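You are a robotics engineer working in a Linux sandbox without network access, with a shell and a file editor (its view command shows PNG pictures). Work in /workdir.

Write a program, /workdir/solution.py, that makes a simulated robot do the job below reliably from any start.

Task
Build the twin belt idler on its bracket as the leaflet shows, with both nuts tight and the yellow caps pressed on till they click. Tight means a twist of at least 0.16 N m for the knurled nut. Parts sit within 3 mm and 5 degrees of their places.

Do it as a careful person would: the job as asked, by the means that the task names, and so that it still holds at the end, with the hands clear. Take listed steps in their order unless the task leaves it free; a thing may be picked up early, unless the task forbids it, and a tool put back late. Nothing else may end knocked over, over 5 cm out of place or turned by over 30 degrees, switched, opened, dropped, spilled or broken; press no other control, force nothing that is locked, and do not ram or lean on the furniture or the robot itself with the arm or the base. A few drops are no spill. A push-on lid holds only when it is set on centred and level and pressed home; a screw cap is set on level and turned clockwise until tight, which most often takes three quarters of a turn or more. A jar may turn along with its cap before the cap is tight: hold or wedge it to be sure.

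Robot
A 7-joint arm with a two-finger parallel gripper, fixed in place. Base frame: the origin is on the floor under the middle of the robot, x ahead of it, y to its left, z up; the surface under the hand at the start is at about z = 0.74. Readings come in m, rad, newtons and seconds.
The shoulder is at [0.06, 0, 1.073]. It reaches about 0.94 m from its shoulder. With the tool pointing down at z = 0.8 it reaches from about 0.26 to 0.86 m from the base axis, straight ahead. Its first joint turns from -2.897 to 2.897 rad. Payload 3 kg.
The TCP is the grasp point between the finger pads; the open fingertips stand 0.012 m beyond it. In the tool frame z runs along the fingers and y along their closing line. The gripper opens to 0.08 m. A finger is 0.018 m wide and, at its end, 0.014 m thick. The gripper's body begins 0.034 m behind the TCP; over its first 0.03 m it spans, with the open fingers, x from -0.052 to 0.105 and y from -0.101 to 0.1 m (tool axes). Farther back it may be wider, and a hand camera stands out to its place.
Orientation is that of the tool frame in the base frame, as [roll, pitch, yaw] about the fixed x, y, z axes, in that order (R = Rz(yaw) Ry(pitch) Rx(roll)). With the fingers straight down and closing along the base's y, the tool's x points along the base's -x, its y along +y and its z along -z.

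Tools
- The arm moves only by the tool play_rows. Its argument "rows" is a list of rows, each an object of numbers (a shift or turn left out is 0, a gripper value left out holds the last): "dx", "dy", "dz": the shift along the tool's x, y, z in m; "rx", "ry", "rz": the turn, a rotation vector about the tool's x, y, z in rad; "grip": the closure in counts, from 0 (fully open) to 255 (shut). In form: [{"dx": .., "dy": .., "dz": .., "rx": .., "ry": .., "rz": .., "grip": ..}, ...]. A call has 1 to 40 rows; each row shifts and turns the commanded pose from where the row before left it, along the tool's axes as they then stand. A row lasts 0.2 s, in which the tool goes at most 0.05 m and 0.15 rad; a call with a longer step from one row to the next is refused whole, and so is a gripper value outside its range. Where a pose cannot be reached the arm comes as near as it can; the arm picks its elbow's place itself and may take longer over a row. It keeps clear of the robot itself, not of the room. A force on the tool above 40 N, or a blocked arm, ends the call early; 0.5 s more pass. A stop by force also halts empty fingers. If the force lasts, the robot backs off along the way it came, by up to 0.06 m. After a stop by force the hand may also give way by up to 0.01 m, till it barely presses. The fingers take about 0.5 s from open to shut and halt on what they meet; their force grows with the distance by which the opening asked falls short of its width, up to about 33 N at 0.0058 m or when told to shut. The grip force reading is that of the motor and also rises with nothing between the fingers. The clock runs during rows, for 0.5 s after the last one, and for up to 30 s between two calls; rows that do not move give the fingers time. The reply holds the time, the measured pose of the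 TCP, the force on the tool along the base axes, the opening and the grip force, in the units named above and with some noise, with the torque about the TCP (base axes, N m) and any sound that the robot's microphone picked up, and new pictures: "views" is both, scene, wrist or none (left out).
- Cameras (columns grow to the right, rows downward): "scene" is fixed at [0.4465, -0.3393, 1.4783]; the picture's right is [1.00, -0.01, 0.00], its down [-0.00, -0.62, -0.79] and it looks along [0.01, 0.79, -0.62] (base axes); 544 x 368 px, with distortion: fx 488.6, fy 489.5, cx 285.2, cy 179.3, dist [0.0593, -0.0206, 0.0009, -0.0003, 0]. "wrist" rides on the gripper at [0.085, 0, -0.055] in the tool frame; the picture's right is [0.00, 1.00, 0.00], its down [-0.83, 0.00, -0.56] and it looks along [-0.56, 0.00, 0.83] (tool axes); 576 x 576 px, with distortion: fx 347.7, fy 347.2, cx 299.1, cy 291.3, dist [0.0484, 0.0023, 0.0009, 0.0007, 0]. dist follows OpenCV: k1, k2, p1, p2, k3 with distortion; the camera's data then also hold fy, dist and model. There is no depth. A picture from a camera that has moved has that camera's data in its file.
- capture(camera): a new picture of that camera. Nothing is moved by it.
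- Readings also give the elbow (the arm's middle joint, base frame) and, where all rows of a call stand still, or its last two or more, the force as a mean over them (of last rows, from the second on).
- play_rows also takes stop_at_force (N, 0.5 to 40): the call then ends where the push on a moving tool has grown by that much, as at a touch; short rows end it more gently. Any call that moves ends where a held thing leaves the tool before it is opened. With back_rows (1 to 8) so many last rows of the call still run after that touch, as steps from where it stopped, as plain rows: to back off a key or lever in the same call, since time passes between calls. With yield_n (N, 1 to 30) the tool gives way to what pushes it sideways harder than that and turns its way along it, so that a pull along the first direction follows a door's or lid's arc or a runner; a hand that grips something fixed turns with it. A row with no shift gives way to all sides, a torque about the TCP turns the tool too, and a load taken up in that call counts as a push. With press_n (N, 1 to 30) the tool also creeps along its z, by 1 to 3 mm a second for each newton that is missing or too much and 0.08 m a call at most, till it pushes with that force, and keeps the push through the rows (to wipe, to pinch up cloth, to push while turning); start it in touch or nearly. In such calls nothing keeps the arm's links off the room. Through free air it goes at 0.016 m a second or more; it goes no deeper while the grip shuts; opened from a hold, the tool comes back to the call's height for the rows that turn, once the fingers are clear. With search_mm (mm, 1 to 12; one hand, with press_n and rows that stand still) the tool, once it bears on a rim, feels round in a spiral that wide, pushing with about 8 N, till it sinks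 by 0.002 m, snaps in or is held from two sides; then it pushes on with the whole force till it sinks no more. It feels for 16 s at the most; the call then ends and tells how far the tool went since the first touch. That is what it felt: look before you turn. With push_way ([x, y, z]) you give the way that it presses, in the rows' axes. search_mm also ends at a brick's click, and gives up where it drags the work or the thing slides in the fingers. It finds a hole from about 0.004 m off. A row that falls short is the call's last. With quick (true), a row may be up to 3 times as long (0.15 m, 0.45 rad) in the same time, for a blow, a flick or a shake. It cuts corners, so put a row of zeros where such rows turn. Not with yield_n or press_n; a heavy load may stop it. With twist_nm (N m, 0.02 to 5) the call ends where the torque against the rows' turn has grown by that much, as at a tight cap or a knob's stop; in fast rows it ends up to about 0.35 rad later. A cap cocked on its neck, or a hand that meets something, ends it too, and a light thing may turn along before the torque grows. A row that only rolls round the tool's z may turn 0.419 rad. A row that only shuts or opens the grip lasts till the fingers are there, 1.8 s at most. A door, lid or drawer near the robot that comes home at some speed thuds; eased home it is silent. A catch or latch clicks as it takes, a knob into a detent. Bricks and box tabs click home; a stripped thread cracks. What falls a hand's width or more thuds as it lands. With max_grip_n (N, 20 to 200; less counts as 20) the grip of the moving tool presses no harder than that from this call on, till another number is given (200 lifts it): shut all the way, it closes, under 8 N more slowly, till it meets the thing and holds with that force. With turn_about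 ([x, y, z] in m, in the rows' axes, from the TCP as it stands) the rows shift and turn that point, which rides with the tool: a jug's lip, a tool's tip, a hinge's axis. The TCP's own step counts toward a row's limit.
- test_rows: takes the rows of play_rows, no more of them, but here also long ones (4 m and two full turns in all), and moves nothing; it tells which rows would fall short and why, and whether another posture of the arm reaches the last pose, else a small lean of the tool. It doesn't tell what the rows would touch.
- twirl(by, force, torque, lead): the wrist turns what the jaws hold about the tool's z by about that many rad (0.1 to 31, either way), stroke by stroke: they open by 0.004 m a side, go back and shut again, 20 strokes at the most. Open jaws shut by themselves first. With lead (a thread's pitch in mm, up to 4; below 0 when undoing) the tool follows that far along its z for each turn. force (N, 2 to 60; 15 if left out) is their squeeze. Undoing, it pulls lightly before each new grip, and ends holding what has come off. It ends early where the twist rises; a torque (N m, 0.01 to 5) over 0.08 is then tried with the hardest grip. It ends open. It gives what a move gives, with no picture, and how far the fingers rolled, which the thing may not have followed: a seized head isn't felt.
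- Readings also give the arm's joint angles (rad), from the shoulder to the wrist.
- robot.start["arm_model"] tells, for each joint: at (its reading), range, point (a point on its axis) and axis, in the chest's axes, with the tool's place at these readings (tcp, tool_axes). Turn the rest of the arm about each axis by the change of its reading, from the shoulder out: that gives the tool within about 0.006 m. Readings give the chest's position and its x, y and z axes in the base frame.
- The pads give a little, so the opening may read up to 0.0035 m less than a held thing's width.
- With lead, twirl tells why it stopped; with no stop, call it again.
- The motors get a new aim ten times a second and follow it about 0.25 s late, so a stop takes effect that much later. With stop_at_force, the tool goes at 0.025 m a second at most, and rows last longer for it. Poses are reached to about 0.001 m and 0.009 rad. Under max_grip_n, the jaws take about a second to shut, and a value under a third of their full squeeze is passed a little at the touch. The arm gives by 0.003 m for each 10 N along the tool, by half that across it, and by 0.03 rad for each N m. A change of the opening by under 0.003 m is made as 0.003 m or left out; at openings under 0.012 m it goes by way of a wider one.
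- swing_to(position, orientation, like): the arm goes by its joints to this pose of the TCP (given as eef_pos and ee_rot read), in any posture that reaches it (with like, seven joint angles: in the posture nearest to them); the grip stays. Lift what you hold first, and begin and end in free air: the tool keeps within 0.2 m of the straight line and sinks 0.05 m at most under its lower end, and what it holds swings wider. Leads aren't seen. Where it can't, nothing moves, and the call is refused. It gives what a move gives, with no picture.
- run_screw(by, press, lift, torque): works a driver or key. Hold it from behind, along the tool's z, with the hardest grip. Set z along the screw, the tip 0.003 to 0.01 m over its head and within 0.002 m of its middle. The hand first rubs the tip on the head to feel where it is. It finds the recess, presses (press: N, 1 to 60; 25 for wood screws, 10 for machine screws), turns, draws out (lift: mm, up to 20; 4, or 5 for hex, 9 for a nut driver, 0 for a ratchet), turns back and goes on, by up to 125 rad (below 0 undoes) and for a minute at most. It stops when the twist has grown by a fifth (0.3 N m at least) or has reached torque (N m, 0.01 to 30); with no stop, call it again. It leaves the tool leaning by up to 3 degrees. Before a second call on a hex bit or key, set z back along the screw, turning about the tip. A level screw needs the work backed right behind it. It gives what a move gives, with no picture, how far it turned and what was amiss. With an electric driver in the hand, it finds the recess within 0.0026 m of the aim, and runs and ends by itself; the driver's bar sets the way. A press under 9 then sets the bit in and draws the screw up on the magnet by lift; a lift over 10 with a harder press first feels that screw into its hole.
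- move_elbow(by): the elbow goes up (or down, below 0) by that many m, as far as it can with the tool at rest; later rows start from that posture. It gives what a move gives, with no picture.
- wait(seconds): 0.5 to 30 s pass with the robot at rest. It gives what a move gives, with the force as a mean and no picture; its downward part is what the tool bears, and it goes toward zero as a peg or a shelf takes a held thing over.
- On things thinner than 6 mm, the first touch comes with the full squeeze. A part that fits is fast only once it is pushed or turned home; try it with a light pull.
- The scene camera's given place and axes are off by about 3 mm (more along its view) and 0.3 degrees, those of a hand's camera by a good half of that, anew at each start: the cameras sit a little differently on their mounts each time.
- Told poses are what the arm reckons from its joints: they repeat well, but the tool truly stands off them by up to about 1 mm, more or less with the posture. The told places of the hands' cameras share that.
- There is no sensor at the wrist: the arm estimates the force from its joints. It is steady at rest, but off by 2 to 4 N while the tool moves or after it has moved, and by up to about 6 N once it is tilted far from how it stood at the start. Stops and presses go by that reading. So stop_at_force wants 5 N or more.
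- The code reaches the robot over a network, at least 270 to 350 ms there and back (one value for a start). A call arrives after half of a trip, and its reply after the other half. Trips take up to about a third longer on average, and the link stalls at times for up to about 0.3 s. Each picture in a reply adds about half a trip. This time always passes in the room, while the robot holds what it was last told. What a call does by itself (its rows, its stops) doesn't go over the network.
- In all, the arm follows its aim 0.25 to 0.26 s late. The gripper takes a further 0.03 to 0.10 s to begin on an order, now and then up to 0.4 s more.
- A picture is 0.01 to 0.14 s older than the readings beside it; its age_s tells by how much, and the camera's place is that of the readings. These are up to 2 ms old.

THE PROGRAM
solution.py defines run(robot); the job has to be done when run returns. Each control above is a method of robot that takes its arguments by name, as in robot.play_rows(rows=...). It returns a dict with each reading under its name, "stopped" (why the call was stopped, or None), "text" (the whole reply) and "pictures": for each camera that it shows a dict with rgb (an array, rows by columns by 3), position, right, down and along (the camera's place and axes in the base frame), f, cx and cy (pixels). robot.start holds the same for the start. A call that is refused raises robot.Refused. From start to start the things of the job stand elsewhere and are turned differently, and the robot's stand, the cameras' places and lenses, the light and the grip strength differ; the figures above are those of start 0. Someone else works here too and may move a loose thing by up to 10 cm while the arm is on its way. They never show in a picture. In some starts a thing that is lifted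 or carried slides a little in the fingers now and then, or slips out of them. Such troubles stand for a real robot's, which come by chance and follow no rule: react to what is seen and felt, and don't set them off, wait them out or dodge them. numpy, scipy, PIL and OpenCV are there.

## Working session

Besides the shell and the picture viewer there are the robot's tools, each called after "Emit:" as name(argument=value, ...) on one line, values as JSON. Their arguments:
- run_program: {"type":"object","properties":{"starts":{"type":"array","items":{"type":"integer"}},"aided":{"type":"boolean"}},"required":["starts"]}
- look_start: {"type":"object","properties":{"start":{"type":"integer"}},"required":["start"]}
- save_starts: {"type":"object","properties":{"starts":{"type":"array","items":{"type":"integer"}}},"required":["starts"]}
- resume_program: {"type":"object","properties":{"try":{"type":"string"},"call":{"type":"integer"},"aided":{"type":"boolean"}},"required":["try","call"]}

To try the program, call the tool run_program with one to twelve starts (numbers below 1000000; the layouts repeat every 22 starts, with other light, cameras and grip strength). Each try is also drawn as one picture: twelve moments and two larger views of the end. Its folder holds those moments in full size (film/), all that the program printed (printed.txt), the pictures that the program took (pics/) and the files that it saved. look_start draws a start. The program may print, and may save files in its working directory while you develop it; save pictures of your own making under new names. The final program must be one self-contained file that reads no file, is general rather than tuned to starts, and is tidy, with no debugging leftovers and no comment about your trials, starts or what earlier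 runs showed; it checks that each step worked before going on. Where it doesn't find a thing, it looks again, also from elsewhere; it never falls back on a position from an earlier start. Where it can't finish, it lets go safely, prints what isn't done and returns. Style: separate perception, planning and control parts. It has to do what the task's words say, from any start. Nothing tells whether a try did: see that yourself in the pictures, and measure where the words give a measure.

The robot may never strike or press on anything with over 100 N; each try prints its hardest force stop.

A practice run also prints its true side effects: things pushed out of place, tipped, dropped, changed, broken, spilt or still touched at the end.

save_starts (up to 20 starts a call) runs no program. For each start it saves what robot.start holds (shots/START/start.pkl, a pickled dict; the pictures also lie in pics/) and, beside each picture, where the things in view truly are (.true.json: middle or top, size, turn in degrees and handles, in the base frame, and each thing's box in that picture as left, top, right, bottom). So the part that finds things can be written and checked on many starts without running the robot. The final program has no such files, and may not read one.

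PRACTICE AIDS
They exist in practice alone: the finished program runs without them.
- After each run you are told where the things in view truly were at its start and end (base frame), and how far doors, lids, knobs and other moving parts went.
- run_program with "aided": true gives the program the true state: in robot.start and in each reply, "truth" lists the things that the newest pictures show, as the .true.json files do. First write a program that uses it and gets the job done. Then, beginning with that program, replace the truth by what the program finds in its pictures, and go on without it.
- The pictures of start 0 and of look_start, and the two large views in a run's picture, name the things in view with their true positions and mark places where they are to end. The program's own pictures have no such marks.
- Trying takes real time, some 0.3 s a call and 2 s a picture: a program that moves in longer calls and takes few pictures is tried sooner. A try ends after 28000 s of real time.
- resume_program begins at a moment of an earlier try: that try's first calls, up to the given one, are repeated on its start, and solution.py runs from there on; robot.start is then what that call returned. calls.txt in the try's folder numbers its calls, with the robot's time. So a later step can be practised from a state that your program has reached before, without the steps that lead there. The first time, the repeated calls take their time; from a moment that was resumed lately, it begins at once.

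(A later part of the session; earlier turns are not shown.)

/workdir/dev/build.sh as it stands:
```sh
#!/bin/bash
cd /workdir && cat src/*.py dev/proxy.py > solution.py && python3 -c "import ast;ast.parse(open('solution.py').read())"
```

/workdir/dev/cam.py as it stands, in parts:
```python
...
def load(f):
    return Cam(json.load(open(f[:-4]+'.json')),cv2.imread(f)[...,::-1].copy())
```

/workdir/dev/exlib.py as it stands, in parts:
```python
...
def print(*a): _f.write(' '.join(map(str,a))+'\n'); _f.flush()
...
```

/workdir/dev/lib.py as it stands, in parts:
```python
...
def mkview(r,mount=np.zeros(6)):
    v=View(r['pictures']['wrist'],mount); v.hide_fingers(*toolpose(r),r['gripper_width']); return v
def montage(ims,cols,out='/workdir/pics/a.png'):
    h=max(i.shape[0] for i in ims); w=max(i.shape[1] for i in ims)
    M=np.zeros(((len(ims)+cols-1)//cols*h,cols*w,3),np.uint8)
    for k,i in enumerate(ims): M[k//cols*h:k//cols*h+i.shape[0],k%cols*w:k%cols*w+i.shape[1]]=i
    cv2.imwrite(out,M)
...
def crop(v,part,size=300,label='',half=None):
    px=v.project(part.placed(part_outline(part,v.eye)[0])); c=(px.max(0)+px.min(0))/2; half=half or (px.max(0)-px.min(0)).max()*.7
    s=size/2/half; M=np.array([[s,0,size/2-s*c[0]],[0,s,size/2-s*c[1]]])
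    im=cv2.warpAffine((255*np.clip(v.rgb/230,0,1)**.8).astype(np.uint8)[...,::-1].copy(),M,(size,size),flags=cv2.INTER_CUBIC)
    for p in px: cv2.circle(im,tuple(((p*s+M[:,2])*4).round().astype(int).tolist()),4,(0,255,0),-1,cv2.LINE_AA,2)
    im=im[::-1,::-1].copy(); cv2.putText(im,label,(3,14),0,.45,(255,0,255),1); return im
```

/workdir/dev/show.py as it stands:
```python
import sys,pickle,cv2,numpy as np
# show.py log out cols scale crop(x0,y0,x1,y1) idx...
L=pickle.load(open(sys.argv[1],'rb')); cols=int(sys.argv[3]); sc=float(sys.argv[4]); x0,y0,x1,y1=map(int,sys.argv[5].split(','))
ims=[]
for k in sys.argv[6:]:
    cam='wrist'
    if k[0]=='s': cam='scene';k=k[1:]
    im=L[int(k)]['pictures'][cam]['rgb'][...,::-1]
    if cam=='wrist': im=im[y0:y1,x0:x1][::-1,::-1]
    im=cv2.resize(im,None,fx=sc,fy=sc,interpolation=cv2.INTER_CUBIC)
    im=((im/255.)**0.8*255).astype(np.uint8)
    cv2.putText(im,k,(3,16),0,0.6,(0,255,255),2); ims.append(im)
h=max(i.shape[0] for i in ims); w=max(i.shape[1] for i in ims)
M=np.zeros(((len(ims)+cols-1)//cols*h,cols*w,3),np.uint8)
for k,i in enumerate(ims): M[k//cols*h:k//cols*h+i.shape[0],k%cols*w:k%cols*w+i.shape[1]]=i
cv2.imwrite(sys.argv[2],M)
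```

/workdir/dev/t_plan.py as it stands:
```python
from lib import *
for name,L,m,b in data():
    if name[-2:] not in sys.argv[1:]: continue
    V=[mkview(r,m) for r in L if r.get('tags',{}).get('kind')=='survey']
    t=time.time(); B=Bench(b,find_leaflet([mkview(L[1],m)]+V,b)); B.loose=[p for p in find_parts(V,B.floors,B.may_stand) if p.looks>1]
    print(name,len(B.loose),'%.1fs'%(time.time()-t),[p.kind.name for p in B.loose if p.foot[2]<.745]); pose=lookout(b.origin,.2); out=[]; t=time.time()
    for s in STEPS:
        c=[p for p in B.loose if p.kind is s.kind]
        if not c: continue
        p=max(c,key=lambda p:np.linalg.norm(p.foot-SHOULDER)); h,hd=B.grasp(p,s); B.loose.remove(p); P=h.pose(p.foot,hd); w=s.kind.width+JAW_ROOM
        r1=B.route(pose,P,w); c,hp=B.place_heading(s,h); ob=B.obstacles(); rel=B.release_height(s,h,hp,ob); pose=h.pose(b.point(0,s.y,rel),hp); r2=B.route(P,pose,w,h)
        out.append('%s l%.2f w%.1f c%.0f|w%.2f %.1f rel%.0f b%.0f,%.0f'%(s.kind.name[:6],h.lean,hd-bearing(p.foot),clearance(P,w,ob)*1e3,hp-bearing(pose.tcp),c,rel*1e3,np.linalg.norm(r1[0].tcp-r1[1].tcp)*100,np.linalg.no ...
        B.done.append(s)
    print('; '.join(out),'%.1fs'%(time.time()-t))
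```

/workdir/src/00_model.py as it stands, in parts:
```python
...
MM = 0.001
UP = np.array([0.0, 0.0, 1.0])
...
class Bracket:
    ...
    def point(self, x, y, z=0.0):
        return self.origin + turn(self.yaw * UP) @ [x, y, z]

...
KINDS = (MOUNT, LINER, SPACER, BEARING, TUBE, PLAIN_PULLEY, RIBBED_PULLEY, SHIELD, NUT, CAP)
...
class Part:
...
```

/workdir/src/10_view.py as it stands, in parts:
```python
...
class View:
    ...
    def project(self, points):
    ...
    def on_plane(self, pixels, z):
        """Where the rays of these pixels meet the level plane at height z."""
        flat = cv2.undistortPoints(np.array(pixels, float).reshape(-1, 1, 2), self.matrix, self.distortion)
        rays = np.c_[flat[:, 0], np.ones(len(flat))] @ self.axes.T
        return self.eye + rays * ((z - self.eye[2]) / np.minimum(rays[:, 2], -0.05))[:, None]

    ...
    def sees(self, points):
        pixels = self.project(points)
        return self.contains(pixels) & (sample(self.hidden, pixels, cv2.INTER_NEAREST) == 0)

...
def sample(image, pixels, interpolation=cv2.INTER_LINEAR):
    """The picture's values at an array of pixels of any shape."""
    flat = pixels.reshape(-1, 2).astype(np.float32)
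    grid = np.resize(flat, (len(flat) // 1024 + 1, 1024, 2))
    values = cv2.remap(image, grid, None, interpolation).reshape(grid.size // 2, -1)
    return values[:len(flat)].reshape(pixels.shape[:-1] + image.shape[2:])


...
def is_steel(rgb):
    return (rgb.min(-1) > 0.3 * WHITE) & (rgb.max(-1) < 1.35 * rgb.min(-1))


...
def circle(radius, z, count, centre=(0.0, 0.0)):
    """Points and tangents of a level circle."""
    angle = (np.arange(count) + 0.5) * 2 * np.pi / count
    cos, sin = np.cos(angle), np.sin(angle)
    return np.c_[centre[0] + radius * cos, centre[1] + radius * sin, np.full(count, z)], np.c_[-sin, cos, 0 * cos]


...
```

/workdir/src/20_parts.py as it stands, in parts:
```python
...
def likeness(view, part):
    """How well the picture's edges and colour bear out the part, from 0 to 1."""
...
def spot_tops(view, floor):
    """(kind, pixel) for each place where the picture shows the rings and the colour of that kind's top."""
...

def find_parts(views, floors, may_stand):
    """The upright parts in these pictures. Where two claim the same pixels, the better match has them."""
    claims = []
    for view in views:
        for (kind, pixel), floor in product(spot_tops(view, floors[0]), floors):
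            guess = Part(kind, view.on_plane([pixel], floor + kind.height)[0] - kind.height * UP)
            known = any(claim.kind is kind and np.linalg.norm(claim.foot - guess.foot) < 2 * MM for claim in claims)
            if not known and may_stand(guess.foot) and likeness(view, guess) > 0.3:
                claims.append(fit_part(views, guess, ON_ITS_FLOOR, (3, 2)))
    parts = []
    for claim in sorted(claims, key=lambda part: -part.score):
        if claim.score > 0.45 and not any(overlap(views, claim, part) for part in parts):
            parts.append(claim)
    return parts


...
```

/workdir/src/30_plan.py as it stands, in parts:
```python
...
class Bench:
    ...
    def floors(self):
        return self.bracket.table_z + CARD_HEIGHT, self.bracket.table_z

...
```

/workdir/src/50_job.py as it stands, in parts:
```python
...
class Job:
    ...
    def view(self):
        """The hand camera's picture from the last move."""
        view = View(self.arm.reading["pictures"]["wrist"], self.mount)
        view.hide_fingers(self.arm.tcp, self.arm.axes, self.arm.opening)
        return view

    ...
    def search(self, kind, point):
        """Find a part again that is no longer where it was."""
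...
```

```bash
cd /workdir && python3 - <<'EOF'
s=open('src/20_parts.py').read()
s=s.replace('''        for (kind, pixel), floor in product(spot_tops(view, floors[0]), floors):
            guess = Part(kind, view.on_plane([pixel], floor + kind.height)[0] - kind.height * UP)
''','''        for kind, pixel in spot_tops(view, floors[0]):
            on_card, on_table = (view.on_plane([pixel], floor + kind.height)[0] - kind.height * UP for floor in floors)
            guess = Part(kind, on_card if card_round(view, on_card, kind.radius + 6 * MM) else on_table)
''')
s=s.replace('''def find_parts''','''def card_round(view, point, radius):
    """Whether a kit's white card, rather than the table, shows on a circle round the point."""
    ring = circle(radius, point[2], 24, point)[0]
    colours = sample(view.rgb, view.project(ring[view.sees(ring)]))
    return is_steel(colours).sum() >= (colours[:, 2] > 1.3 * colours[:, 0]).sum()


def find_parts''')
open('src/20_parts.py','w').write(s)
EOF
python3 dev/t_plan.py 43 29 46 | cut -c1-100; dev/build.sh
```

```text
012_start29 20 7.6s []
rubber l0.60 w6.3 c19|w5.68 0.7 rel-8 b0,0; rubber l0.60 w6.3 c20|w6.58 0.4 rel-8 b0,0; liner l0.60 
012_start43 19 7.6s []
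rubber l0.60 w6.3 c19|w5.68 0.7 rel-8 b0,0; rubber l0.60 w6.3 c20|w6.58 0.4 rel-8 b0,0; liner l0.60 
013_start46 20 7.6s []
rubber l0.60 w6.3 c20|w5.68 0.7 rel-8 b0,0; rubber l0.60 w6.3 c20|w6.58 0.4 rel-8 b0,0; liner l0.60 
```

Emit:
run_program(starts=[100,101,102,103,109,117], aided=true)

```text
start 100: the program ran to its end; ended at 67 s after 21 calls; force stops 0; side effects: idler mount0 is still touched; picture: runs/014_start100/film.png
truly, at the start (base frame, m): spacer ring middle [0.123, 0.686, 0.753], turned -27.0 degrees; ball bearing middle [0.153, 0.761, 0.753], turned -27.0 degrees; ball bearing middle [0.263, 0.703, 0.753], turned -27.0 degrees; distance tube middle [0.23, 0.63, 0.755], turned -27.0 degrees; plain pulley middle [0.672, 0.419, 0.764], turned -55.0 degrees; dust shield middle [0.605, 0.372, 0.753], turned -55.0 degrees; rubber mount middle [0.233, 0.809, 0.758], turned -27.0 degrees; mount liner middle [0.78, 0.287, 0.761], turned -55.0 degrees; spacer ring middle [0.176, 0.658, 0.753], turned -27.0 degrees; ball bearing middle [0.208, 0.732, 0.753], turned -27.0 degrees; ball bearing middle [0.318, 0.675, 0.753], turned -27.0 degrees; distance tube middle [0.278, 0.605, 0.755], turned -27.0 degrees; ribbed pulley middle [0.724, 0.345, 0.764], turned -55.0 degrees; dust shield middle [0.654, 0.302, 0.753], turned -55.0 degrees; rubber mount middle [0.312, 0.768, 0.758], turned -27.0 degrees; mount liner middle [0.731, 0.252, 0.761], turned -55.0 degrees
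truly, at the end (base frame, m): plain pulley middle [0.672, 0.419, 0.764], turned -55.0 degrees; dust shield middle [0.605, 0.372, 0.753], turned -55.0 degrees; rubber mount middle [0.425, 0.626, 0.79], turned -84.0 degrees; mount liner middle [0.78, 0.287, 0.761], turned -55.0 degrees; ball bearing middle [0.318, 0.675, 0.753], turned -28.0 degrees; ribbed pulley middle [0.724, 0.345, 0.764], turned -55.0 degrees; dust shield middle [0.654, 0.302, 0.753], turned -55.0 degrees; mount liner middle [0.731, 0.252, 0.761], turned -55.0 degrees; knurled nut middle [0.538, 0.339, 0.754], turned -55.0 degrees; thread cap middle [0.611, 0.235, 0.755], turned -55.0 degrees; knurled nut middle [0.575, 0.286, 0.754], turned -55.0 degrees; thread cap middle [0.643, 0.19, 0.755], turned -55.0 degrees; idler bracket middle [0.488, 0.559, 0.793], turned -45.0 degrees; bearing parts board middle [0.233, 0.713, 0.744], turned -28.0 degrees; idler leaflet middle [0.628, 0.766, 0.873], turned -54.0 degrees; pulley parts board middle [0.655, 0.308, 0.75], turned -55.0 degrees
Traceback (most recent call last):
  File "solution.py", line 1171, in run
    _run(_P)
    ~~~~^^^^
  File "solution.py", line 1142, in run
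    job.fit(step)
    ~~~~~~~^^^^^^
  File "solution.py", line 1123, in fit
    bracket = self.set_on(step)
  File "solution.py", line 1065, in set_on
    raise Trouble(f"the {step} does not go on")
<run_path>.Trouble: the left rubber mount does not go on

start 101: the program ran to its end; ended at 96 s after 25 calls; force stops 0; side effects: idler mount0 is still touched; picture: runs/014_start101/film.png
truly, at the start (base frame, m): spacer ring middle [0.142, 0.755, 0.753], turned -50.0 degrees; ball bearing middle [0.198, 0.813, 0.753], turned -50.0 degrees; ball bearing middle [0.278, 0.717, 0.753], turned -50.0 degrees; distance tube middle [0.219, 0.663, 0.755], turned -50.0 degrees; plain pulley middle [0.671, 0.425, 0.764], turned -46.0 degrees; dust shield middle [0.613, 0.368, 0.753], turned -46.0 degrees; rubber mount middle [0.29, 0.827, 0.758], turned -50.0 degrees; mount liner middle [0.799, 0.311, 0.761], turned -46.0 degrees; spacer ring middle [0.18, 0.709, 0.753], turned -50.0 degrees; ball bearing middle [0.238, 0.765, 0.753], turned -50.0 degrees; ball bearing middle [0.317, 0.67, 0.753], turned -50.0 degrees; distance tube middle [0.254, 0.621, 0.755], turned -50.0 degrees; ribbed pulley middle [0.734, 0.36, 0.764], turned -46.0 degrees; dust shield middle [0.672, 0.307, 0.753], turned -46.0 degrees; rubber mount middle [0.348, 0.758, 0.758], turned -50.0 degrees; mount liner middle [0.756, 0.27, 0.761], turned -46.0 degrees
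truly, at the end (base frame, m): plain pulley middle [0.671, 0.425, 0.764], turned -46.0 degrees; dust shield middle [0.613, 0.368, 0.753], turned -46.0 degrees; rubber mount middle [0.423, 0.626, 0.789], turned -101.0 degrees; mount liner middle [0.799, 0.311, 0.761], turned -46.0 degrees; ball bearing middle [0.317, 0.67, 0.753], turned -50.0 degrees; distance tube middle [0.254, 0.621, 0.755], turned -50.0 degrees; ribbed pulley middle [0.734, 0.36, 0.764], turned -46.0 degrees; dust shield middle [0.672, 0.307, 0.753], turned -46.0 degrees; mount liner middle [0.756, 0.27, 0.761], turned -46.0 degrees; knurled nut middle [0.551, 0.325, 0.754], turned -46.0 degrees; thread cap middle [0.64, 0.234, 0.755], turned -46.0 degrees; knurled nut middle [0.596, 0.279, 0.754], turned -46.0 degrees; thread cap middle [0.678, 0.194, 0.755], turned -46.0 degrees; idler bracket middle [0.488, 0.559, 0.793], turned -45.0 degrees; bearing parts board middle [0.254, 0.738, 0.744], turned -50.0 degrees; idler leaflet middle [0.602, 0.803, 0.873], turned -43.0 degrees
Traceback (most recent call last):
  File "solution.py", line 1171, in run
    _run(_P)
    ~~~~^^^^
  File "solution.py", line 1142, in run
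    job.fit(step)
    ~~~~~~~^^^^^^
  File "solution.py", line 1123, in fit
    bracket = self.set_on(step)
  File "solution.py", line 1065, in set_on
    raise Trouble(f"the {step} does not go on")
<run_path>.Trouble: the left rubber mount does not go on

start 102: the program ran to its end; ended at 66 s after 21 calls; force stops 0; side effects: idler mount0 is still touched; picture: runs/014_start102/film.png
truly, at the start (base frame, m): spacer ring middle [0.112, 0.68, 0.753], turned -32.0 degrees; ball bearing middle [0.148, 0.752, 0.753], turned -32.0 degrees; ball bearing middle [0.253, 0.686, 0.753], turned -32.0 degrees; plain pulley middle [0.673, 0.397, 0.764], turned -57.0 degrees; dust shield middle [0.605, 0.352, 0.753], turned -57.0 degrees; rubber mount middle [0.231, 0.794, 0.758], turned -32.0 degrees; mount liner middle [0.777, 0.261, 0.761], turned -57.0 degrees; spacer ring middle [0.162, 0.648, 0.753], turned -32.0 degrees; ball bearing middle [0.2, 0.719, 0.753], turned -32.0 degrees; ball bearing middle [0.305, 0.652, 0.753], turned -32.0 degrees; ribbed pulley middle [0.723, 0.322, 0.764], turned -57.0 degrees; dust shield middle [0.651, 0.281, 0.753], turned -57.0 degrees; rubber mount middle [0.307, 0.746, 0.758], turned -32.0 degrees; mount liner middle [0.726, 0.228, 0.761], turned -57.0 degrees; knurled nut middle [0.536, 0.322, 0.754], turned -57.0 degrees; thread cap middle [0.606, 0.215, 0.755], turned -57.0 degrees
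truly, at the end (base frame, m): spacer ring middle [0.112, 0.68, 0.753], turned -32.0 degrees; plain pulley middle [0.673, 0.397, 0.764], turned -57.0 degrees; dust shield middle [0.605, 0.352, 0.753], turned -57.0 degrees; rubber mount middle [0.422, 0.626, 0.788], turned -85.0 degrees; mount liner middle [0.777, 0.261, 0.761], turned -57.0 degrees; ribbed pulley middle [0.723, 0.322, 0.764], turned -57.0 degrees; dust shield middle [0.651, 0.281, 0.753], turned -57.0 degrees; mount liner middle [0.726, 0.228, 0.761], turned -57.0 degrees; knurled nut middle [0.536, 0.322, 0.754], turned -57.0 degrees; thread cap middle [0.606, 0.215, 0.755], turned -57.0 degrees; knurled nut middle [0.571, 0.268, 0.754], turned -57.0 degrees; thread cap middle [0.636, 0.169, 0.755], turned -57.0 degrees; idler bracket middle [0.488, 0.559, 0.793], turned -45.0 degrees; bearing parts board middle [0.224, 0.698, 0.744], turned -32.0 degrees; idler leaflet middle [0.681, 0.674, 0.873], turned -42.0 degrees; pulley parts board middle [0.652, 0.287, 0.75], turned -57.0 degrees
Traceback (most recent call last):
  File "solution.py", line 1171, in run
    _run(_P)
    ~~~~^^^^
  File "solution.py", line 1142, in run
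    job.fit(step)
    ~~~~~~~^^^^^^
  File "solution.py", line 1123, in fit
    bracket = self.set_on(step)
  File "solution.py", line 1065, in set_on
    raise Trouble(f"the {step} does not go on")
<run_path>.Trouble: the left rubber mount does not go on

start 103: the program ran to its end; ended at 95 s after 25 calls; force stops 0; side effects: idler mount0 is still touched; picture: runs/014_start103/film.png
truly, at the start (base frame, m): spacer ring middle [0.117, 0.709, 0.753], turned -35.0 degrees; ball bearing middle [0.155, 0.779, 0.753], turned -35.0 degrees; ball bearing middle [0.257, 0.709, 0.753], turned -35.0 degrees; distance tube middle [0.215, 0.641, 0.755], turned -35.0 degrees; plain pulley middle [0.705, 0.409, 0.764], turned -46.0 degrees; dust shield middle [0.647, 0.351, 0.753], turned -46.0 degrees; rubber mount middle [0.24, 0.818, 0.758], turned -35.0 degrees; mount liner middle [0.833, 0.296, 0.761], turned -46.0 degrees; spacer ring middle [0.166, 0.675, 0.753], turned -35.0 degrees; ball bearing middle [0.206, 0.744, 0.753], turned -35.0 degrees; ball bearing middle [0.308, 0.673, 0.753], turned -35.0 degrees; distance tube middle [0.26, 0.609, 0.755], turned -35.0 degrees; ribbed pulley middle [0.768, 0.345, 0.764], turned -46.0 degrees; dust shield middle [0.706, 0.291, 0.753], turned -46.0 degrees; rubber mount middle [0.314, 0.767, 0.758], turned -35.0 degrees; mount liner middle [0.79, 0.254, 0.761], turned -46.0 degrees
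truly, at the end (base frame, m): ball bearing middle [0.155, 0.779, 0.753], turned -35.0 degrees; plain pulley middle [0.705, 0.409, 0.764], turned -46.0 degrees; dust shield middle [0.647, 0.351, 0.753], turned -46.0 degrees; rubber mount middle [0.423, 0.625, 0.789], turned -88.0 degrees; mount liner middle [0.833, 0.296, 0.761], turned -46.0 degrees; ball bearing middle [0.308, 0.673, 0.753], turned -35.0 degrees; ribbed pulley middle [0.768, 0.345, 0.764], turned -46.0 degrees; dust shield middle [0.706, 0.291, 0.753], turned -46.0 degrees; mount liner middle [0.79, 0.254, 0.761], turned -46.0 degrees; knurled nut middle [0.585, 0.308, 0.754], turned -46.0 degrees; thread cap middle [0.674, 0.217, 0.755], turned -46.0 degrees; knurled nut middle [0.63, 0.262, 0.754], turned -46.0 degrees; thread cap middle [0.713, 0.178, 0.755], turned -46.0 degrees; idler bracket middle [0.488, 0.559, 0.793], turned -45.0 degrees; idler leaflet middle [0.599, 0.744, 0.873], turned -46.0 degrees; bearing parts board middle [0.229, 0.722, 0.744], turned -35.0 degrees
Traceback (most recent call last):
  File "solution.py", line 1171, in run
    _run(_P)
    ~~~~^^^^
  File "solution.py", line 1142, in run
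    job.fit(step)
    ~~~~~~~^^^^^^
  File "solution.py", line 1123, in fit
    bracket = self.set_on(step)
  File "solution.py", line 1065, in set_on
    raise Trouble(f"the {step} does not go on")
<run_path>.Trouble: the left rubber mount does not go on

start 109: the program ran to its end; ended at 97 s after 25 calls; force stops 0; side effects: idler mount0 is still touched; picture: runs/014_start109/film.png
truly, at the start (base frame, m): spacer ring middle [0.061, 0.699, 0.753], turned -46.0 degrees; ball bearing middle [0.113, 0.761, 0.753], turned -46.0 degrees; ball bearing middle [0.199, 0.672, 0.753], turned -46.0 degrees; distance tube middle [0.144, 0.613, 0.755], turned -46.0 degrees; plain pulley middle [0.73, 0.437, 0.764], turned -43.0 degrees; dust shield middle [0.674, 0.376, 0.753], turned -43.0 degrees; rubber mount middle [0.204, 0.782, 0.758], turned -46.0 degrees; mount liner middle [0.863, 0.33, 0.761], turned -43.0 degrees; spacer ring middle [0.102, 0.656, 0.753], turned -46.0 degrees; ball bearing middle [0.156, 0.716, 0.753], turned -46.0 degrees; ball bearing middle [0.242, 0.627, 0.753], turned -46.0 degrees; distance tube middle [0.182, 0.574, 0.755], turned -46.0 degrees; ribbed pulley middle [0.796, 0.376, 0.764], turned -43.0 degrees; dust shield middle [0.736, 0.319, 0.753], turned -43.0 degrees; mount liner middle [0.822, 0.286, 0.761], turned -43.0 degrees; knurled nut middle [0.615, 0.33, 0.754], turned -43.0 degrees
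truly, at the end (base frame, m): ball bearing middle [0.199, 0.672, 0.753], turned -46.0 degrees; distance tube middle [0.144, 0.613, 0.755], turned -46.0 degrees; plain pulley middle [0.73, 0.437, 0.764], turned -43.0 degrees; dust shield middle [0.674, 0.376, 0.753], turned -43.0 degrees; rubber mount middle [0.424, 0.626, 0.789], turned -101.0 degrees; mount liner middle [0.863, 0.33, 0.761], turned -43.0 degrees; spacer ring middle [0.102, 0.656, 0.753], turned -46.0 degrees; distance tube middle [0.182, 0.574, 0.755], turned -46.0 degrees; ribbed pulley middle [0.796, 0.376, 0.764], turned -43.0 degrees; dust shield middle [0.736, 0.319, 0.753], turned -43.0 degrees; mount liner middle [0.822, 0.286, 0.761], turned -43.0 degrees; knurled nut middle [0.615, 0.33, 0.754], turned -43.0 degrees; thread cap middle [0.708, 0.244, 0.755], turned -43.0 degrees; knurled nut middle [0.662, 0.287, 0.754], turned -43.0 degrees; thread cap middle [0.749, 0.207, 0.755], turned -43.0 degrees; idler bracket middle [0.488, 0.559, 0.793], turned -45.0 degrees
Traceback (most recent call last):
  File "solution.py", line 1171, in run
    _run(_P)
    ~~~~^^^^
  File "solution.py", line 1142, in run
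    job.fit(step)
    ~~~~~~~^^^^^^
  File "solution.py", line 1123, in fit
    bracket = self.set_on(step)
  File "solution.py", line 1065, in set_on
    raise Trouble(f"the {step} does not go on")
<run_path>.Trouble: the left rubber mount does not go on

start 117: the program ran to its end; ended at 67 s after 21 calls; force stops 0; side effects: idler mount0 is still touched; picture: runs/014_start117/film.png
truly, at the start (base frame, m): spacer ring middle [0.104, 0.745, 0.753], turned -36.0 degrees; ball bearing middle [0.144, 0.815, 0.753], turned -36.0 degrees; ball bearing middle [0.245, 0.742, 0.753], turned -36.0 degrees; distance tube middle [0.201, 0.675, 0.755], turned -36.0 degrees; plain pulley middle [0.675, 0.389, 0.764], turned -42.0 degrees; dust shield middle [0.62, 0.328, 0.753], turned -42.0 degrees; rubber mount middle [0.23, 0.851, 0.758], turned -36.0 degrees; mount liner middle [0.81, 0.285, 0.761], turned -42.0 degrees; spacer ring middle [0.153, 0.71, 0.753], turned -36.0 degrees; ball bearing middle [0.195, 0.778, 0.753], turned -36.0 degrees; ball bearing middle [0.295, 0.706, 0.753], turned -36.0 degrees; distance tube middle [0.246, 0.643, 0.755], turned -36.0 degrees; ribbed pulley middle [0.742, 0.329, 0.764], turned -42.0 degrees; dust shield middle [0.684, 0.271, 0.753], turned -42.0 degrees; rubber mount middle [0.303, 0.798, 0.758], turned -36.0 degrees; mount liner middle [0.77, 0.24, 0.761], turned -42.0 degrees
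truly, at the end (base frame, m): distance tube middle [0.201, 0.675, 0.755], turned -36.0 degrees; plain pulley middle [0.675, 0.389, 0.764], turned -42.0 degrees; dust shield middle [0.62, 0.328, 0.753], turned -42.0 degrees; rubber mount middle [0.423, 0.625, 0.789], turned -88.0 degrees; mount liner middle [0.81, 0.285, 0.761], turned -42.0 degrees; spacer ring middle [0.153, 0.71, 0.753], turned -36.0 degrees; ball bearing middle [0.295, 0.706, 0.753], turned -36.0 degrees; ribbed pulley middle [0.742, 0.329, 0.764], turned -42.0 degrees; dust shield middle [0.684, 0.271, 0.753], turned -42.0 degrees; mount liner middle [0.77, 0.24, 0.761], turned -42.0 degrees; knurled nut middle [0.562, 0.28, 0.754], turned -42.0 degrees; thread cap middle [0.657, 0.196, 0.755], turned -42.0 degrees; knurled nut middle [0.61, 0.238, 0.754], turned -42.0 degrees; thread cap middle [0.698, 0.159, 0.755], turned -42.0 degrees; idler bracket middle [0.488, 0.559, 0.793], turned -45.0 degrees; bearing parts board middle [0.217, 0.756, 0.744], turned -36.0 degrees
Traceback (most recent call last):
  File "solution.py", line 1171, in run
    _run(_P)
    ~~~~^^^^
  File "solution.py", line 1142, in run
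    job.fit(step)
    ~~~~~~~^^^^^^
  File "solution.py", line 1123, in fit
    bracket = self.set_on(step)
  File "solution.py", line 1065, in set_on
    raise Trouble(f"the {step} does not go on")
<run_path>.Trouble: the left rubber mount does not go on
```

```bash
cd /workdir; grep -v '^  #' runs/014_start109/log.txt | cut -c1-200 | head -150
```

```text
calib [ 0.353   0.7514 -0.5376 -2.6183 -0.2449 -0.6948] Bracket(origin=array([0.4869, 0.5589, 0.7623]), yaw=np.float64(0.7850541068409135)) 0.11125979469056138 Leaflet(foot=array([0.4919, 0.7053, 0.74
survey Leaflet(foot=array([0.4943, 0.7021, 0.7403]), yaw=np.float64(0.6454277666813671)) [('rubber mount', [0.265, 0.716, 0.748], 0.89), ('rubber mount', [0.203, 0.781, 0.748], 0.87), ('spacer', [0.10
survey Leaflet(foot=array([0.4943, 0.7021, 0.7403]), yaw=np.float64(0.6454277666813671)) [('rubber mount', [0.203, 0.781, 0.748], 0.88), ('rubber mount', [0.265, 0.717, 0.748], 0.87), ('bearing', [0.2
TAKE left rubber mount [0.2028 0.7813 0.7481] lean 0.6 wind 6.28
hover [0.2193 0.7204 0.0716] 0.89
hold rubber mount d [-0.8075 -0.5169  1.4463] tilt -0.018 score 0.79
hold rubber mount d [-1.5446  0.655   0.2604] tilt 0.067 score 0.74
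refit [0.8305 0.0113 0.1881] -0.0019 0.89
INSERT left rubber mount 0 wind 5.68 release -11.0 reached -3.4 [0.4213 0.5716 7.5652]
hold rubber mount d [-0.4719 -0.2075  0.0952] tilt 0.004 score 0.78
refit [0.5629 0.1248 0.008 ] -0.0014 0.98
INSERT left rubber mount 1 wind 5.68 release -11.0 reached -4.1 [0.5425 0.1862 6.8933]
hold rubber mount d [-0.219  -0.1279 -0.0352] tilt -0.016 score 0.81
refit [0.577  0.0044 0.0879] -0.0014 0.98
INSERT left rubber mount 2 wind 5.68 release -11.0 reached -6.5 [-0.9206 -0.2628  4.4727]
hold rubber mount d [-0.5803 -0.0148 -1.3518] tilt 0.039 score 0.56
refit [0.4065 0.1165 0.2383] -0.0013 0.94
INSERT left rubber mount 3 wind 5.68 release -11.0 reached -6.5 [-0.8279  0.0585  4.508 ]
Traceback (most recent call last):
  File "solution.py", line 1171, in run
    _run(_P)
    ~~~~^^^^
  File "solution.py", line 1142, in run
    job.fit(step)
    ~~~~~~~^^^^^^
  File "solution.py", line 1123, in fit
    bracket = self.set_on(step)
  File "solution.py", line 1065, in set_on
    raise Trouble(f"the {step} does not go on")
<run_path>.Trouble: the left rubber mount does not go on
```

```bash
cd /workdir && for s in 100 117; do sed -n '/TAKE/,/INSERT.* 1 /p' runs/014_start$s/log.txt | cut -c1-250; done; grep -h 'INSERT.* 0 ' runs/014*/log.txt; python3 dev/show.py runs/014_start100/log.pkl pics/a.png 4 1.6 150,220,450,560 10 12 13 15; python3 - <<'EOF'
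import re,glob,collections
for f in sorted(glob.glob('/workdir/runs/014*/log.txt')):
    for l in open(f):
        if l.startswith('survey'):
            P=eval(l[l.index('[(\''):]); c=collections.Counter(p[0] for p in P); print(f[-16:-8],len(P),{k:v for k,v in c.items() if v not in (2,4) and 'pul' not in k})
EOF
```

```text
TAKE left rubber mount [0.2329 0.809  0.7485] lean 0.6 wind 6.28
  #10 t41/38 30 {'views': 'wrist'} [0.2326, 0.8066, 0.8223] F [-1.0, -0.7, 0.9] T -0.01 q7 -2.639 w 0.042 0.1 
hover [0.1877 0.6007 0.1022] 0.86
  #11 t45/39 13 {'stop_at_force': 12} [0.233, 0.8068, 0.7732] F [0.4, -1.3, 2.5] T 0.14 q7 -2.623 w 0.042 0.1 
  #12 t46/41 2 {'views': 'wrist'} [0.2329, 0.8069, 0.7734] F [0.9, -1.7, 2.4] T 0.17 q7 -2.623 w 0.0266 6.9 
hold rubber mount d [-0.5568  0.3108  0.4733] tilt -0.011 score 0.68
  #13 t50/44 15 {'views': 'wrist'} [0.4188, 0.6244, 0.8002] F [1.0, 0.1, 2.6] T 0.03 q7 -1.616 w 0.0266 6.8 
hold rubber mount d [-0.9612 -0.1285 -0.1566] tilt 0.059 score 0.76
refit [ 0.6732 -0.0978  0.1677] -0.0018 0.88
  #14 t53/46 7 {'stop_at_force': 7} [0.4182, 0.6243, 0.7845] F [0.3, 0.1, 4.5] T 0.07 q7 -1.461 w 0.0266 6.8 ["stopped in row 6: the force on the tool changed by as much as was asked; the commanded pose now lies on the row's line, as far along as the
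INSERT left rubber mount 0 wind 5.68 release -9.0 reached -3.7 [-1.2626  0.1272  5.2718]
  #15 t54/48 4 {'views': 'wrist'} [0.4198, 0.6238, 0.8005] F [-0.9, -1.1, 3.0] T 0.02 q7 -1.491 w 0.0266 7.0 
hold rubber mount d [-0.4901 -0.27   -0.452 ] tilt -0.015 score 0.79
refit [ 0.5529 -0.2694  0.1289] -0.0011 0.94
  #16 t57/50 7 {'stop_at_force': 7} [0.4203, 0.6247, 0.7844] F [-0.1, -1.5, 3.3] T 0.11 q7 -1.48 w 0.0266 7.3 ["stopped in row 6: the force on the tool changed by as much as was asked; the commanded pose now lies on the row's line, as far along as th
INSERT left rubber mount 1 wind 5.68 release -9.0 reached -3.8 [-0.0494  0.5391  5.2451]
TAKE left rubber mount [0.2333 0.8501 0.7479] lean 0.6 wind 6.28
  #10 t41/40 30 {'views': 'wrist'} [0.2332, 0.8479, 0.8221] F [0.3, -1.3, -4.7] T 0.04 q7 -2.756 w 0.0418 0.1 
hover [-1.3879  0.9475  0.1431] 0.86
  #11 t45/41 13 {'stop_at_force': 12} [0.2315, 0.8489, 0.773] F [-0.1, -0.1, -3.5] T 0.08 q7 -2.775 w 0.0418 0.2 
  #12 t46/43 2 {'views': 'wrist'} [0.2317, 0.8489, 0.7732] F [-0.2, -0.4, -3.4] T 0.01 q7 -2.773 w 0.026 16.4 
hold rubber mount d [-1.1019  0.076   1.5528] tilt -0.010 score 0.70
  #13 t51/47 15 {'views': 'wrist'} [0.4212, 0.6231, 0.8013] F [-1.5, -1.0, -3.2] T 0.09 q7 -1.583 w 0.0257 12.7 
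hold rubber mount d [-0.9875  0.1289  0.1077] tilt 0.057 score 0.74
refit [0.479  0.3239 0.6238] -0.0008 0.91
  #14 t53/49 8 {'stop_at_force': 7} [0.4208, 0.6237, 0.7864] F [-1.8, -1.3, -2.5] T 0.0 q7 -1.415 w 0.0257 13.6 ["stopped in row 6: the force on the tool changed by as much as was asked; the commanded pose now lies on the row's line, as far along as 
INSERT left rubber mount 0 wind 5.68 release -10.0 reached -3.6 [0.002  0.5444 6.3684]
  #15 t54/51 4 {'views': 'wrist'} [0.4209, 0.6228, 0.8016] F [0.3, -0.5, -3.0] T -0.13 q7 -1.442 w 0.0257 12.9 
hold rubber mount d [-0.2101  0.376  -0.5141] tilt 0.021 score 0.77
refit [0.7616 0.1206 0.7037] -0.0003 0.98
  #16 t57/53 8 {'stop_at_force': 7} [0.4213, 0.6234, 0.7861] F [-1.3, -2.7, -3.1] T 0.15 q7 -1.37 w 0.0257 13.4 ["stopped in row 6: the force on the tool changed by as much as was asked; the commanded pose now lies on the row's line, as far along as 
INSERT left rubber mount 1 wind 5.68 release -10.0 reached -3.7 [0.4925 0.1783 6.3227]
INSERT left rubber mount 0 wind 5.68 release -9.0 reached -3.7 [-1.2626  0.1272  5.2718]
INSERT left rubber mount 0 wind 5.68 release -11.0 reached -3.6 [ 0.2216 -0.1199  7.3586]
INSERT left rubber mount 0 wind 5.68 release -11.0 reached -3.4 [-0.0178 -0.1447  7.6063]
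INSERT left rubber mount 0 wind 5.68 release -12.0 reached -3.0 [-0.1352  0.5606  9.0371]
INSERT left rubber mount 0 wind 5.68 release -11.0 reached -3.4 [0.4213 0.5716 7.5652]
INSERT left rubber mount 0 wind 5.68 release -10.0 reached -3.6 [0.002  0.5444 6.3684]
start100 20 {}
start101 20 {'spacer': 3, 'cap': 1}
start101 20 {}
start102 20 {}
start103 19 {'liner': 1}
start103 20 {}
start109 19 {'liner': 1}
start109 20 {}
start117 20 {}
```

View /workdir/pics/a.png

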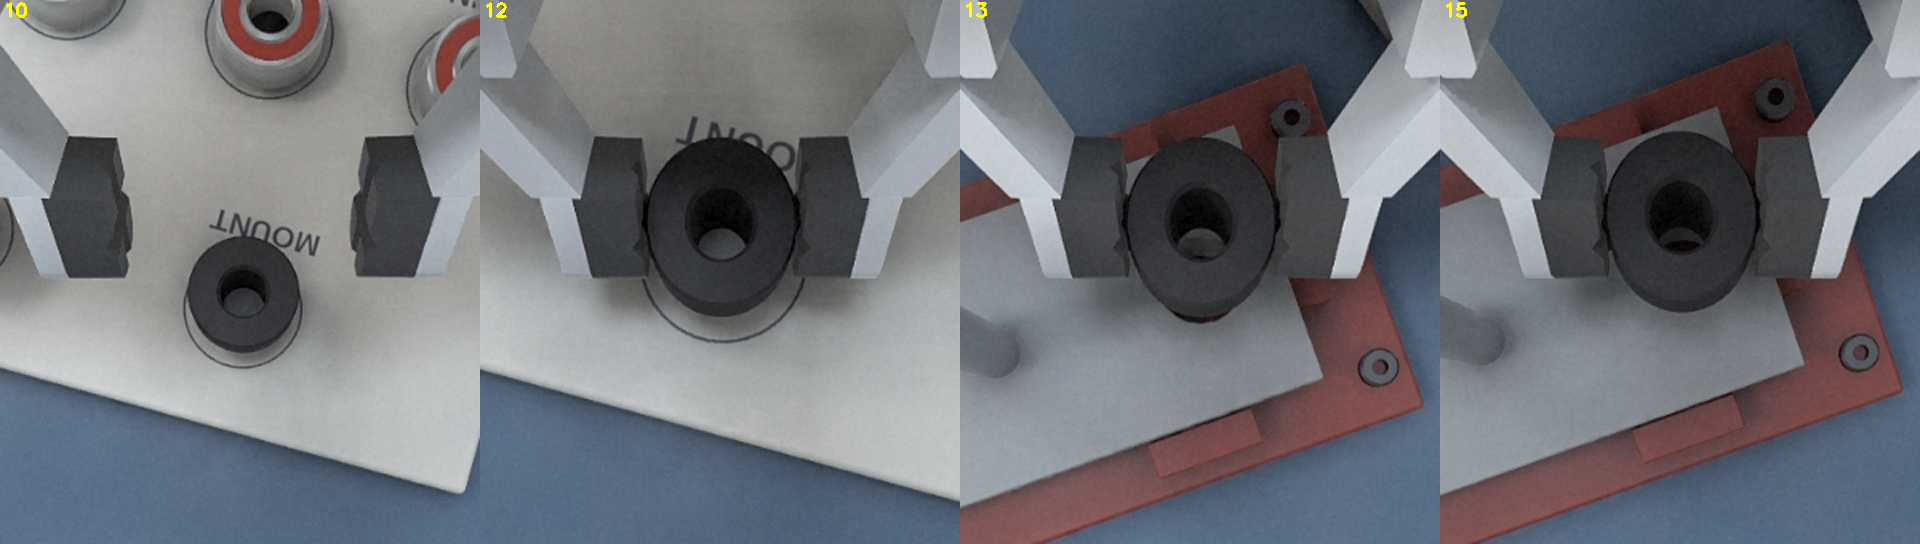

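```bash
cd /workdir && head -18 runs/011_start8/log.txt | cut -c1-190; echo; head -18 runs/010_start8/log.txt | cut -c1-170| grep -E 'grip|insert|above'; cat > dev/tags.py <<'EOF'
from lib import *
import re
# tags.py run kind[,kind] [name-filter] [cols] [size]
ims=[]
for f in sorted(glob.glob('runs/'+sys.argv[1]+'/log.pkl')):
    L=pickle.load(open(f,'rb')); m=np.array(re.search(r'calib \[(.*?)\]',open(f[:-3]+'txt').read())[1].split(),float)*MM
    for i,r in enumerate(L):
        t=r.get('tags',{})
        if t.get('kind') in sys.argv[2].split(',') and re.search(sys.argv[3],t['name']):
            k=[k for k in KINDS if k.name==t['name']][0]; v=mkview(r,m); p=Part(k,t['foot'],axes=t['axes'],among=t.get('among',()))
            ims.append(crop(v,p,size=int(sys.argv[5]),label='%s #%d %.2f'%(f.split('start')[1][:-8],i,likeness(v,p))))
montage(ims[:60],int(sys.argv[4]))
EOF
python3 dev/tags.py '014_start1[01][07]' hover,hold . 6 320
```

```text
1  0.9200 [0.6505, 0.1998, 0.9197] F [-2.8, 0.4, 1.7] T 0.09 q7 -1.244 w 0.08 0.0 []
2  0.9200 [0.6505, 0.1993, 0.9204] F [-0.5, -0.1, 0.8] T -0.12 q7 -2.733 w 0.08 0.0 []
3  0.8587 [0.7614, 0.3972, 0.8592] F [-0.6, -1.8, -0.3] T -0.09 q7 -2.978 w 0.044 0.1 []
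4 hover 0.8102 [0.7718, 0.4025, 0.8098] F [-1.1, 1.6, 0.0] T -0.2 q7 -2.986 w 0.044 0.1 []
5 down 0.7713 [0.7802, 0.407, 0.7712] F [-1.3, 1.6, 2.0] T -0.19 q7 -3.021 w 0.044 0.1 []
6 grip175 [0.7798, 0.4073, 0.7714] F [-3.0, 0.7, 1.6] T -0.14 q7 -3.019 w 0.0269 5.9 []
7 lift 0.8296 [0.7672, 0.4004, 0.8292] F [-0.4, -0.5, -0.4] T -0.14 q7 -3.005 w 0.0269 5.5 []
8  0.8900 [0.7193, 0.2857, 0.8898] F [-0.2, 0.1, 0.0] T -0.06 q7 -3.081 w 0.0269 6.2 []
9  0.8900 [0.7404, 0.1437, 0.8899] F [-2.3, 3.1, 0.1] T -0.09 q7 -2.519 w 0.0269 6.6 []
10  0.8900 [0.7407, 0.1429, 0.8901] F [-0.7, 0.5, 0.7] T -0.13 q7 -1.791 w 0.0269 5.9 []
11 above 0.7917 [0.739, 0.145, 0.7919] F [0.6, 0.8, 1.7] T -0.09 q7 -1.742 w 0.0269 6.2 []
12 insert 0.7717 [0.74, 0.1444, 0.7766] F [-0.3, 0.8, 1.3] T -0.06 q7 -1.747 w 0.0266 7.3 ["stopped in row 7: the force on the tool changed by as much as was asked; the commanded pose now li
13 insert 0.7677 [0.7402, 0.1447, 0.7766] F [-2.8, 1.3, 1.9] T 0.01 q7 -1.745 w 0.0266 7.1 ["stopped in row 4: the force on the tool changed by as much as was asked; the commanded pose now l
14 grip121 [0.7401, 0.1444, 0.7766] F [-2.9, 0.4, 0.9] T 0.04 q7 -1.745 w 0.0418 0.1 []
15 up 0.8900 [0.7402, 0.1446, 0.8895] F [0.2, -0.9, 0.3] T 0.09 q7 -1.78 w 0.0418 0.1 []
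16  0.9000 [0.7003, -0.2006, 0.8992] F [-2.4, -1.3, -0.6] T 0.01 q7 -2.904 w 0.0418 0.1 []
17  0.8569 [0.8023, -0.3174, 0.8566] F [-2.0, 1.0, 1.5] T 0.0 q7 -3.074 w 0.0358 0.2 []
18 hover 0.8119 [0.8234, -0.3258, 0.8114] F [0.4, 0.5, 0.1] T -0.05 q7 -3.074 w 0.0358 0.0 []
```

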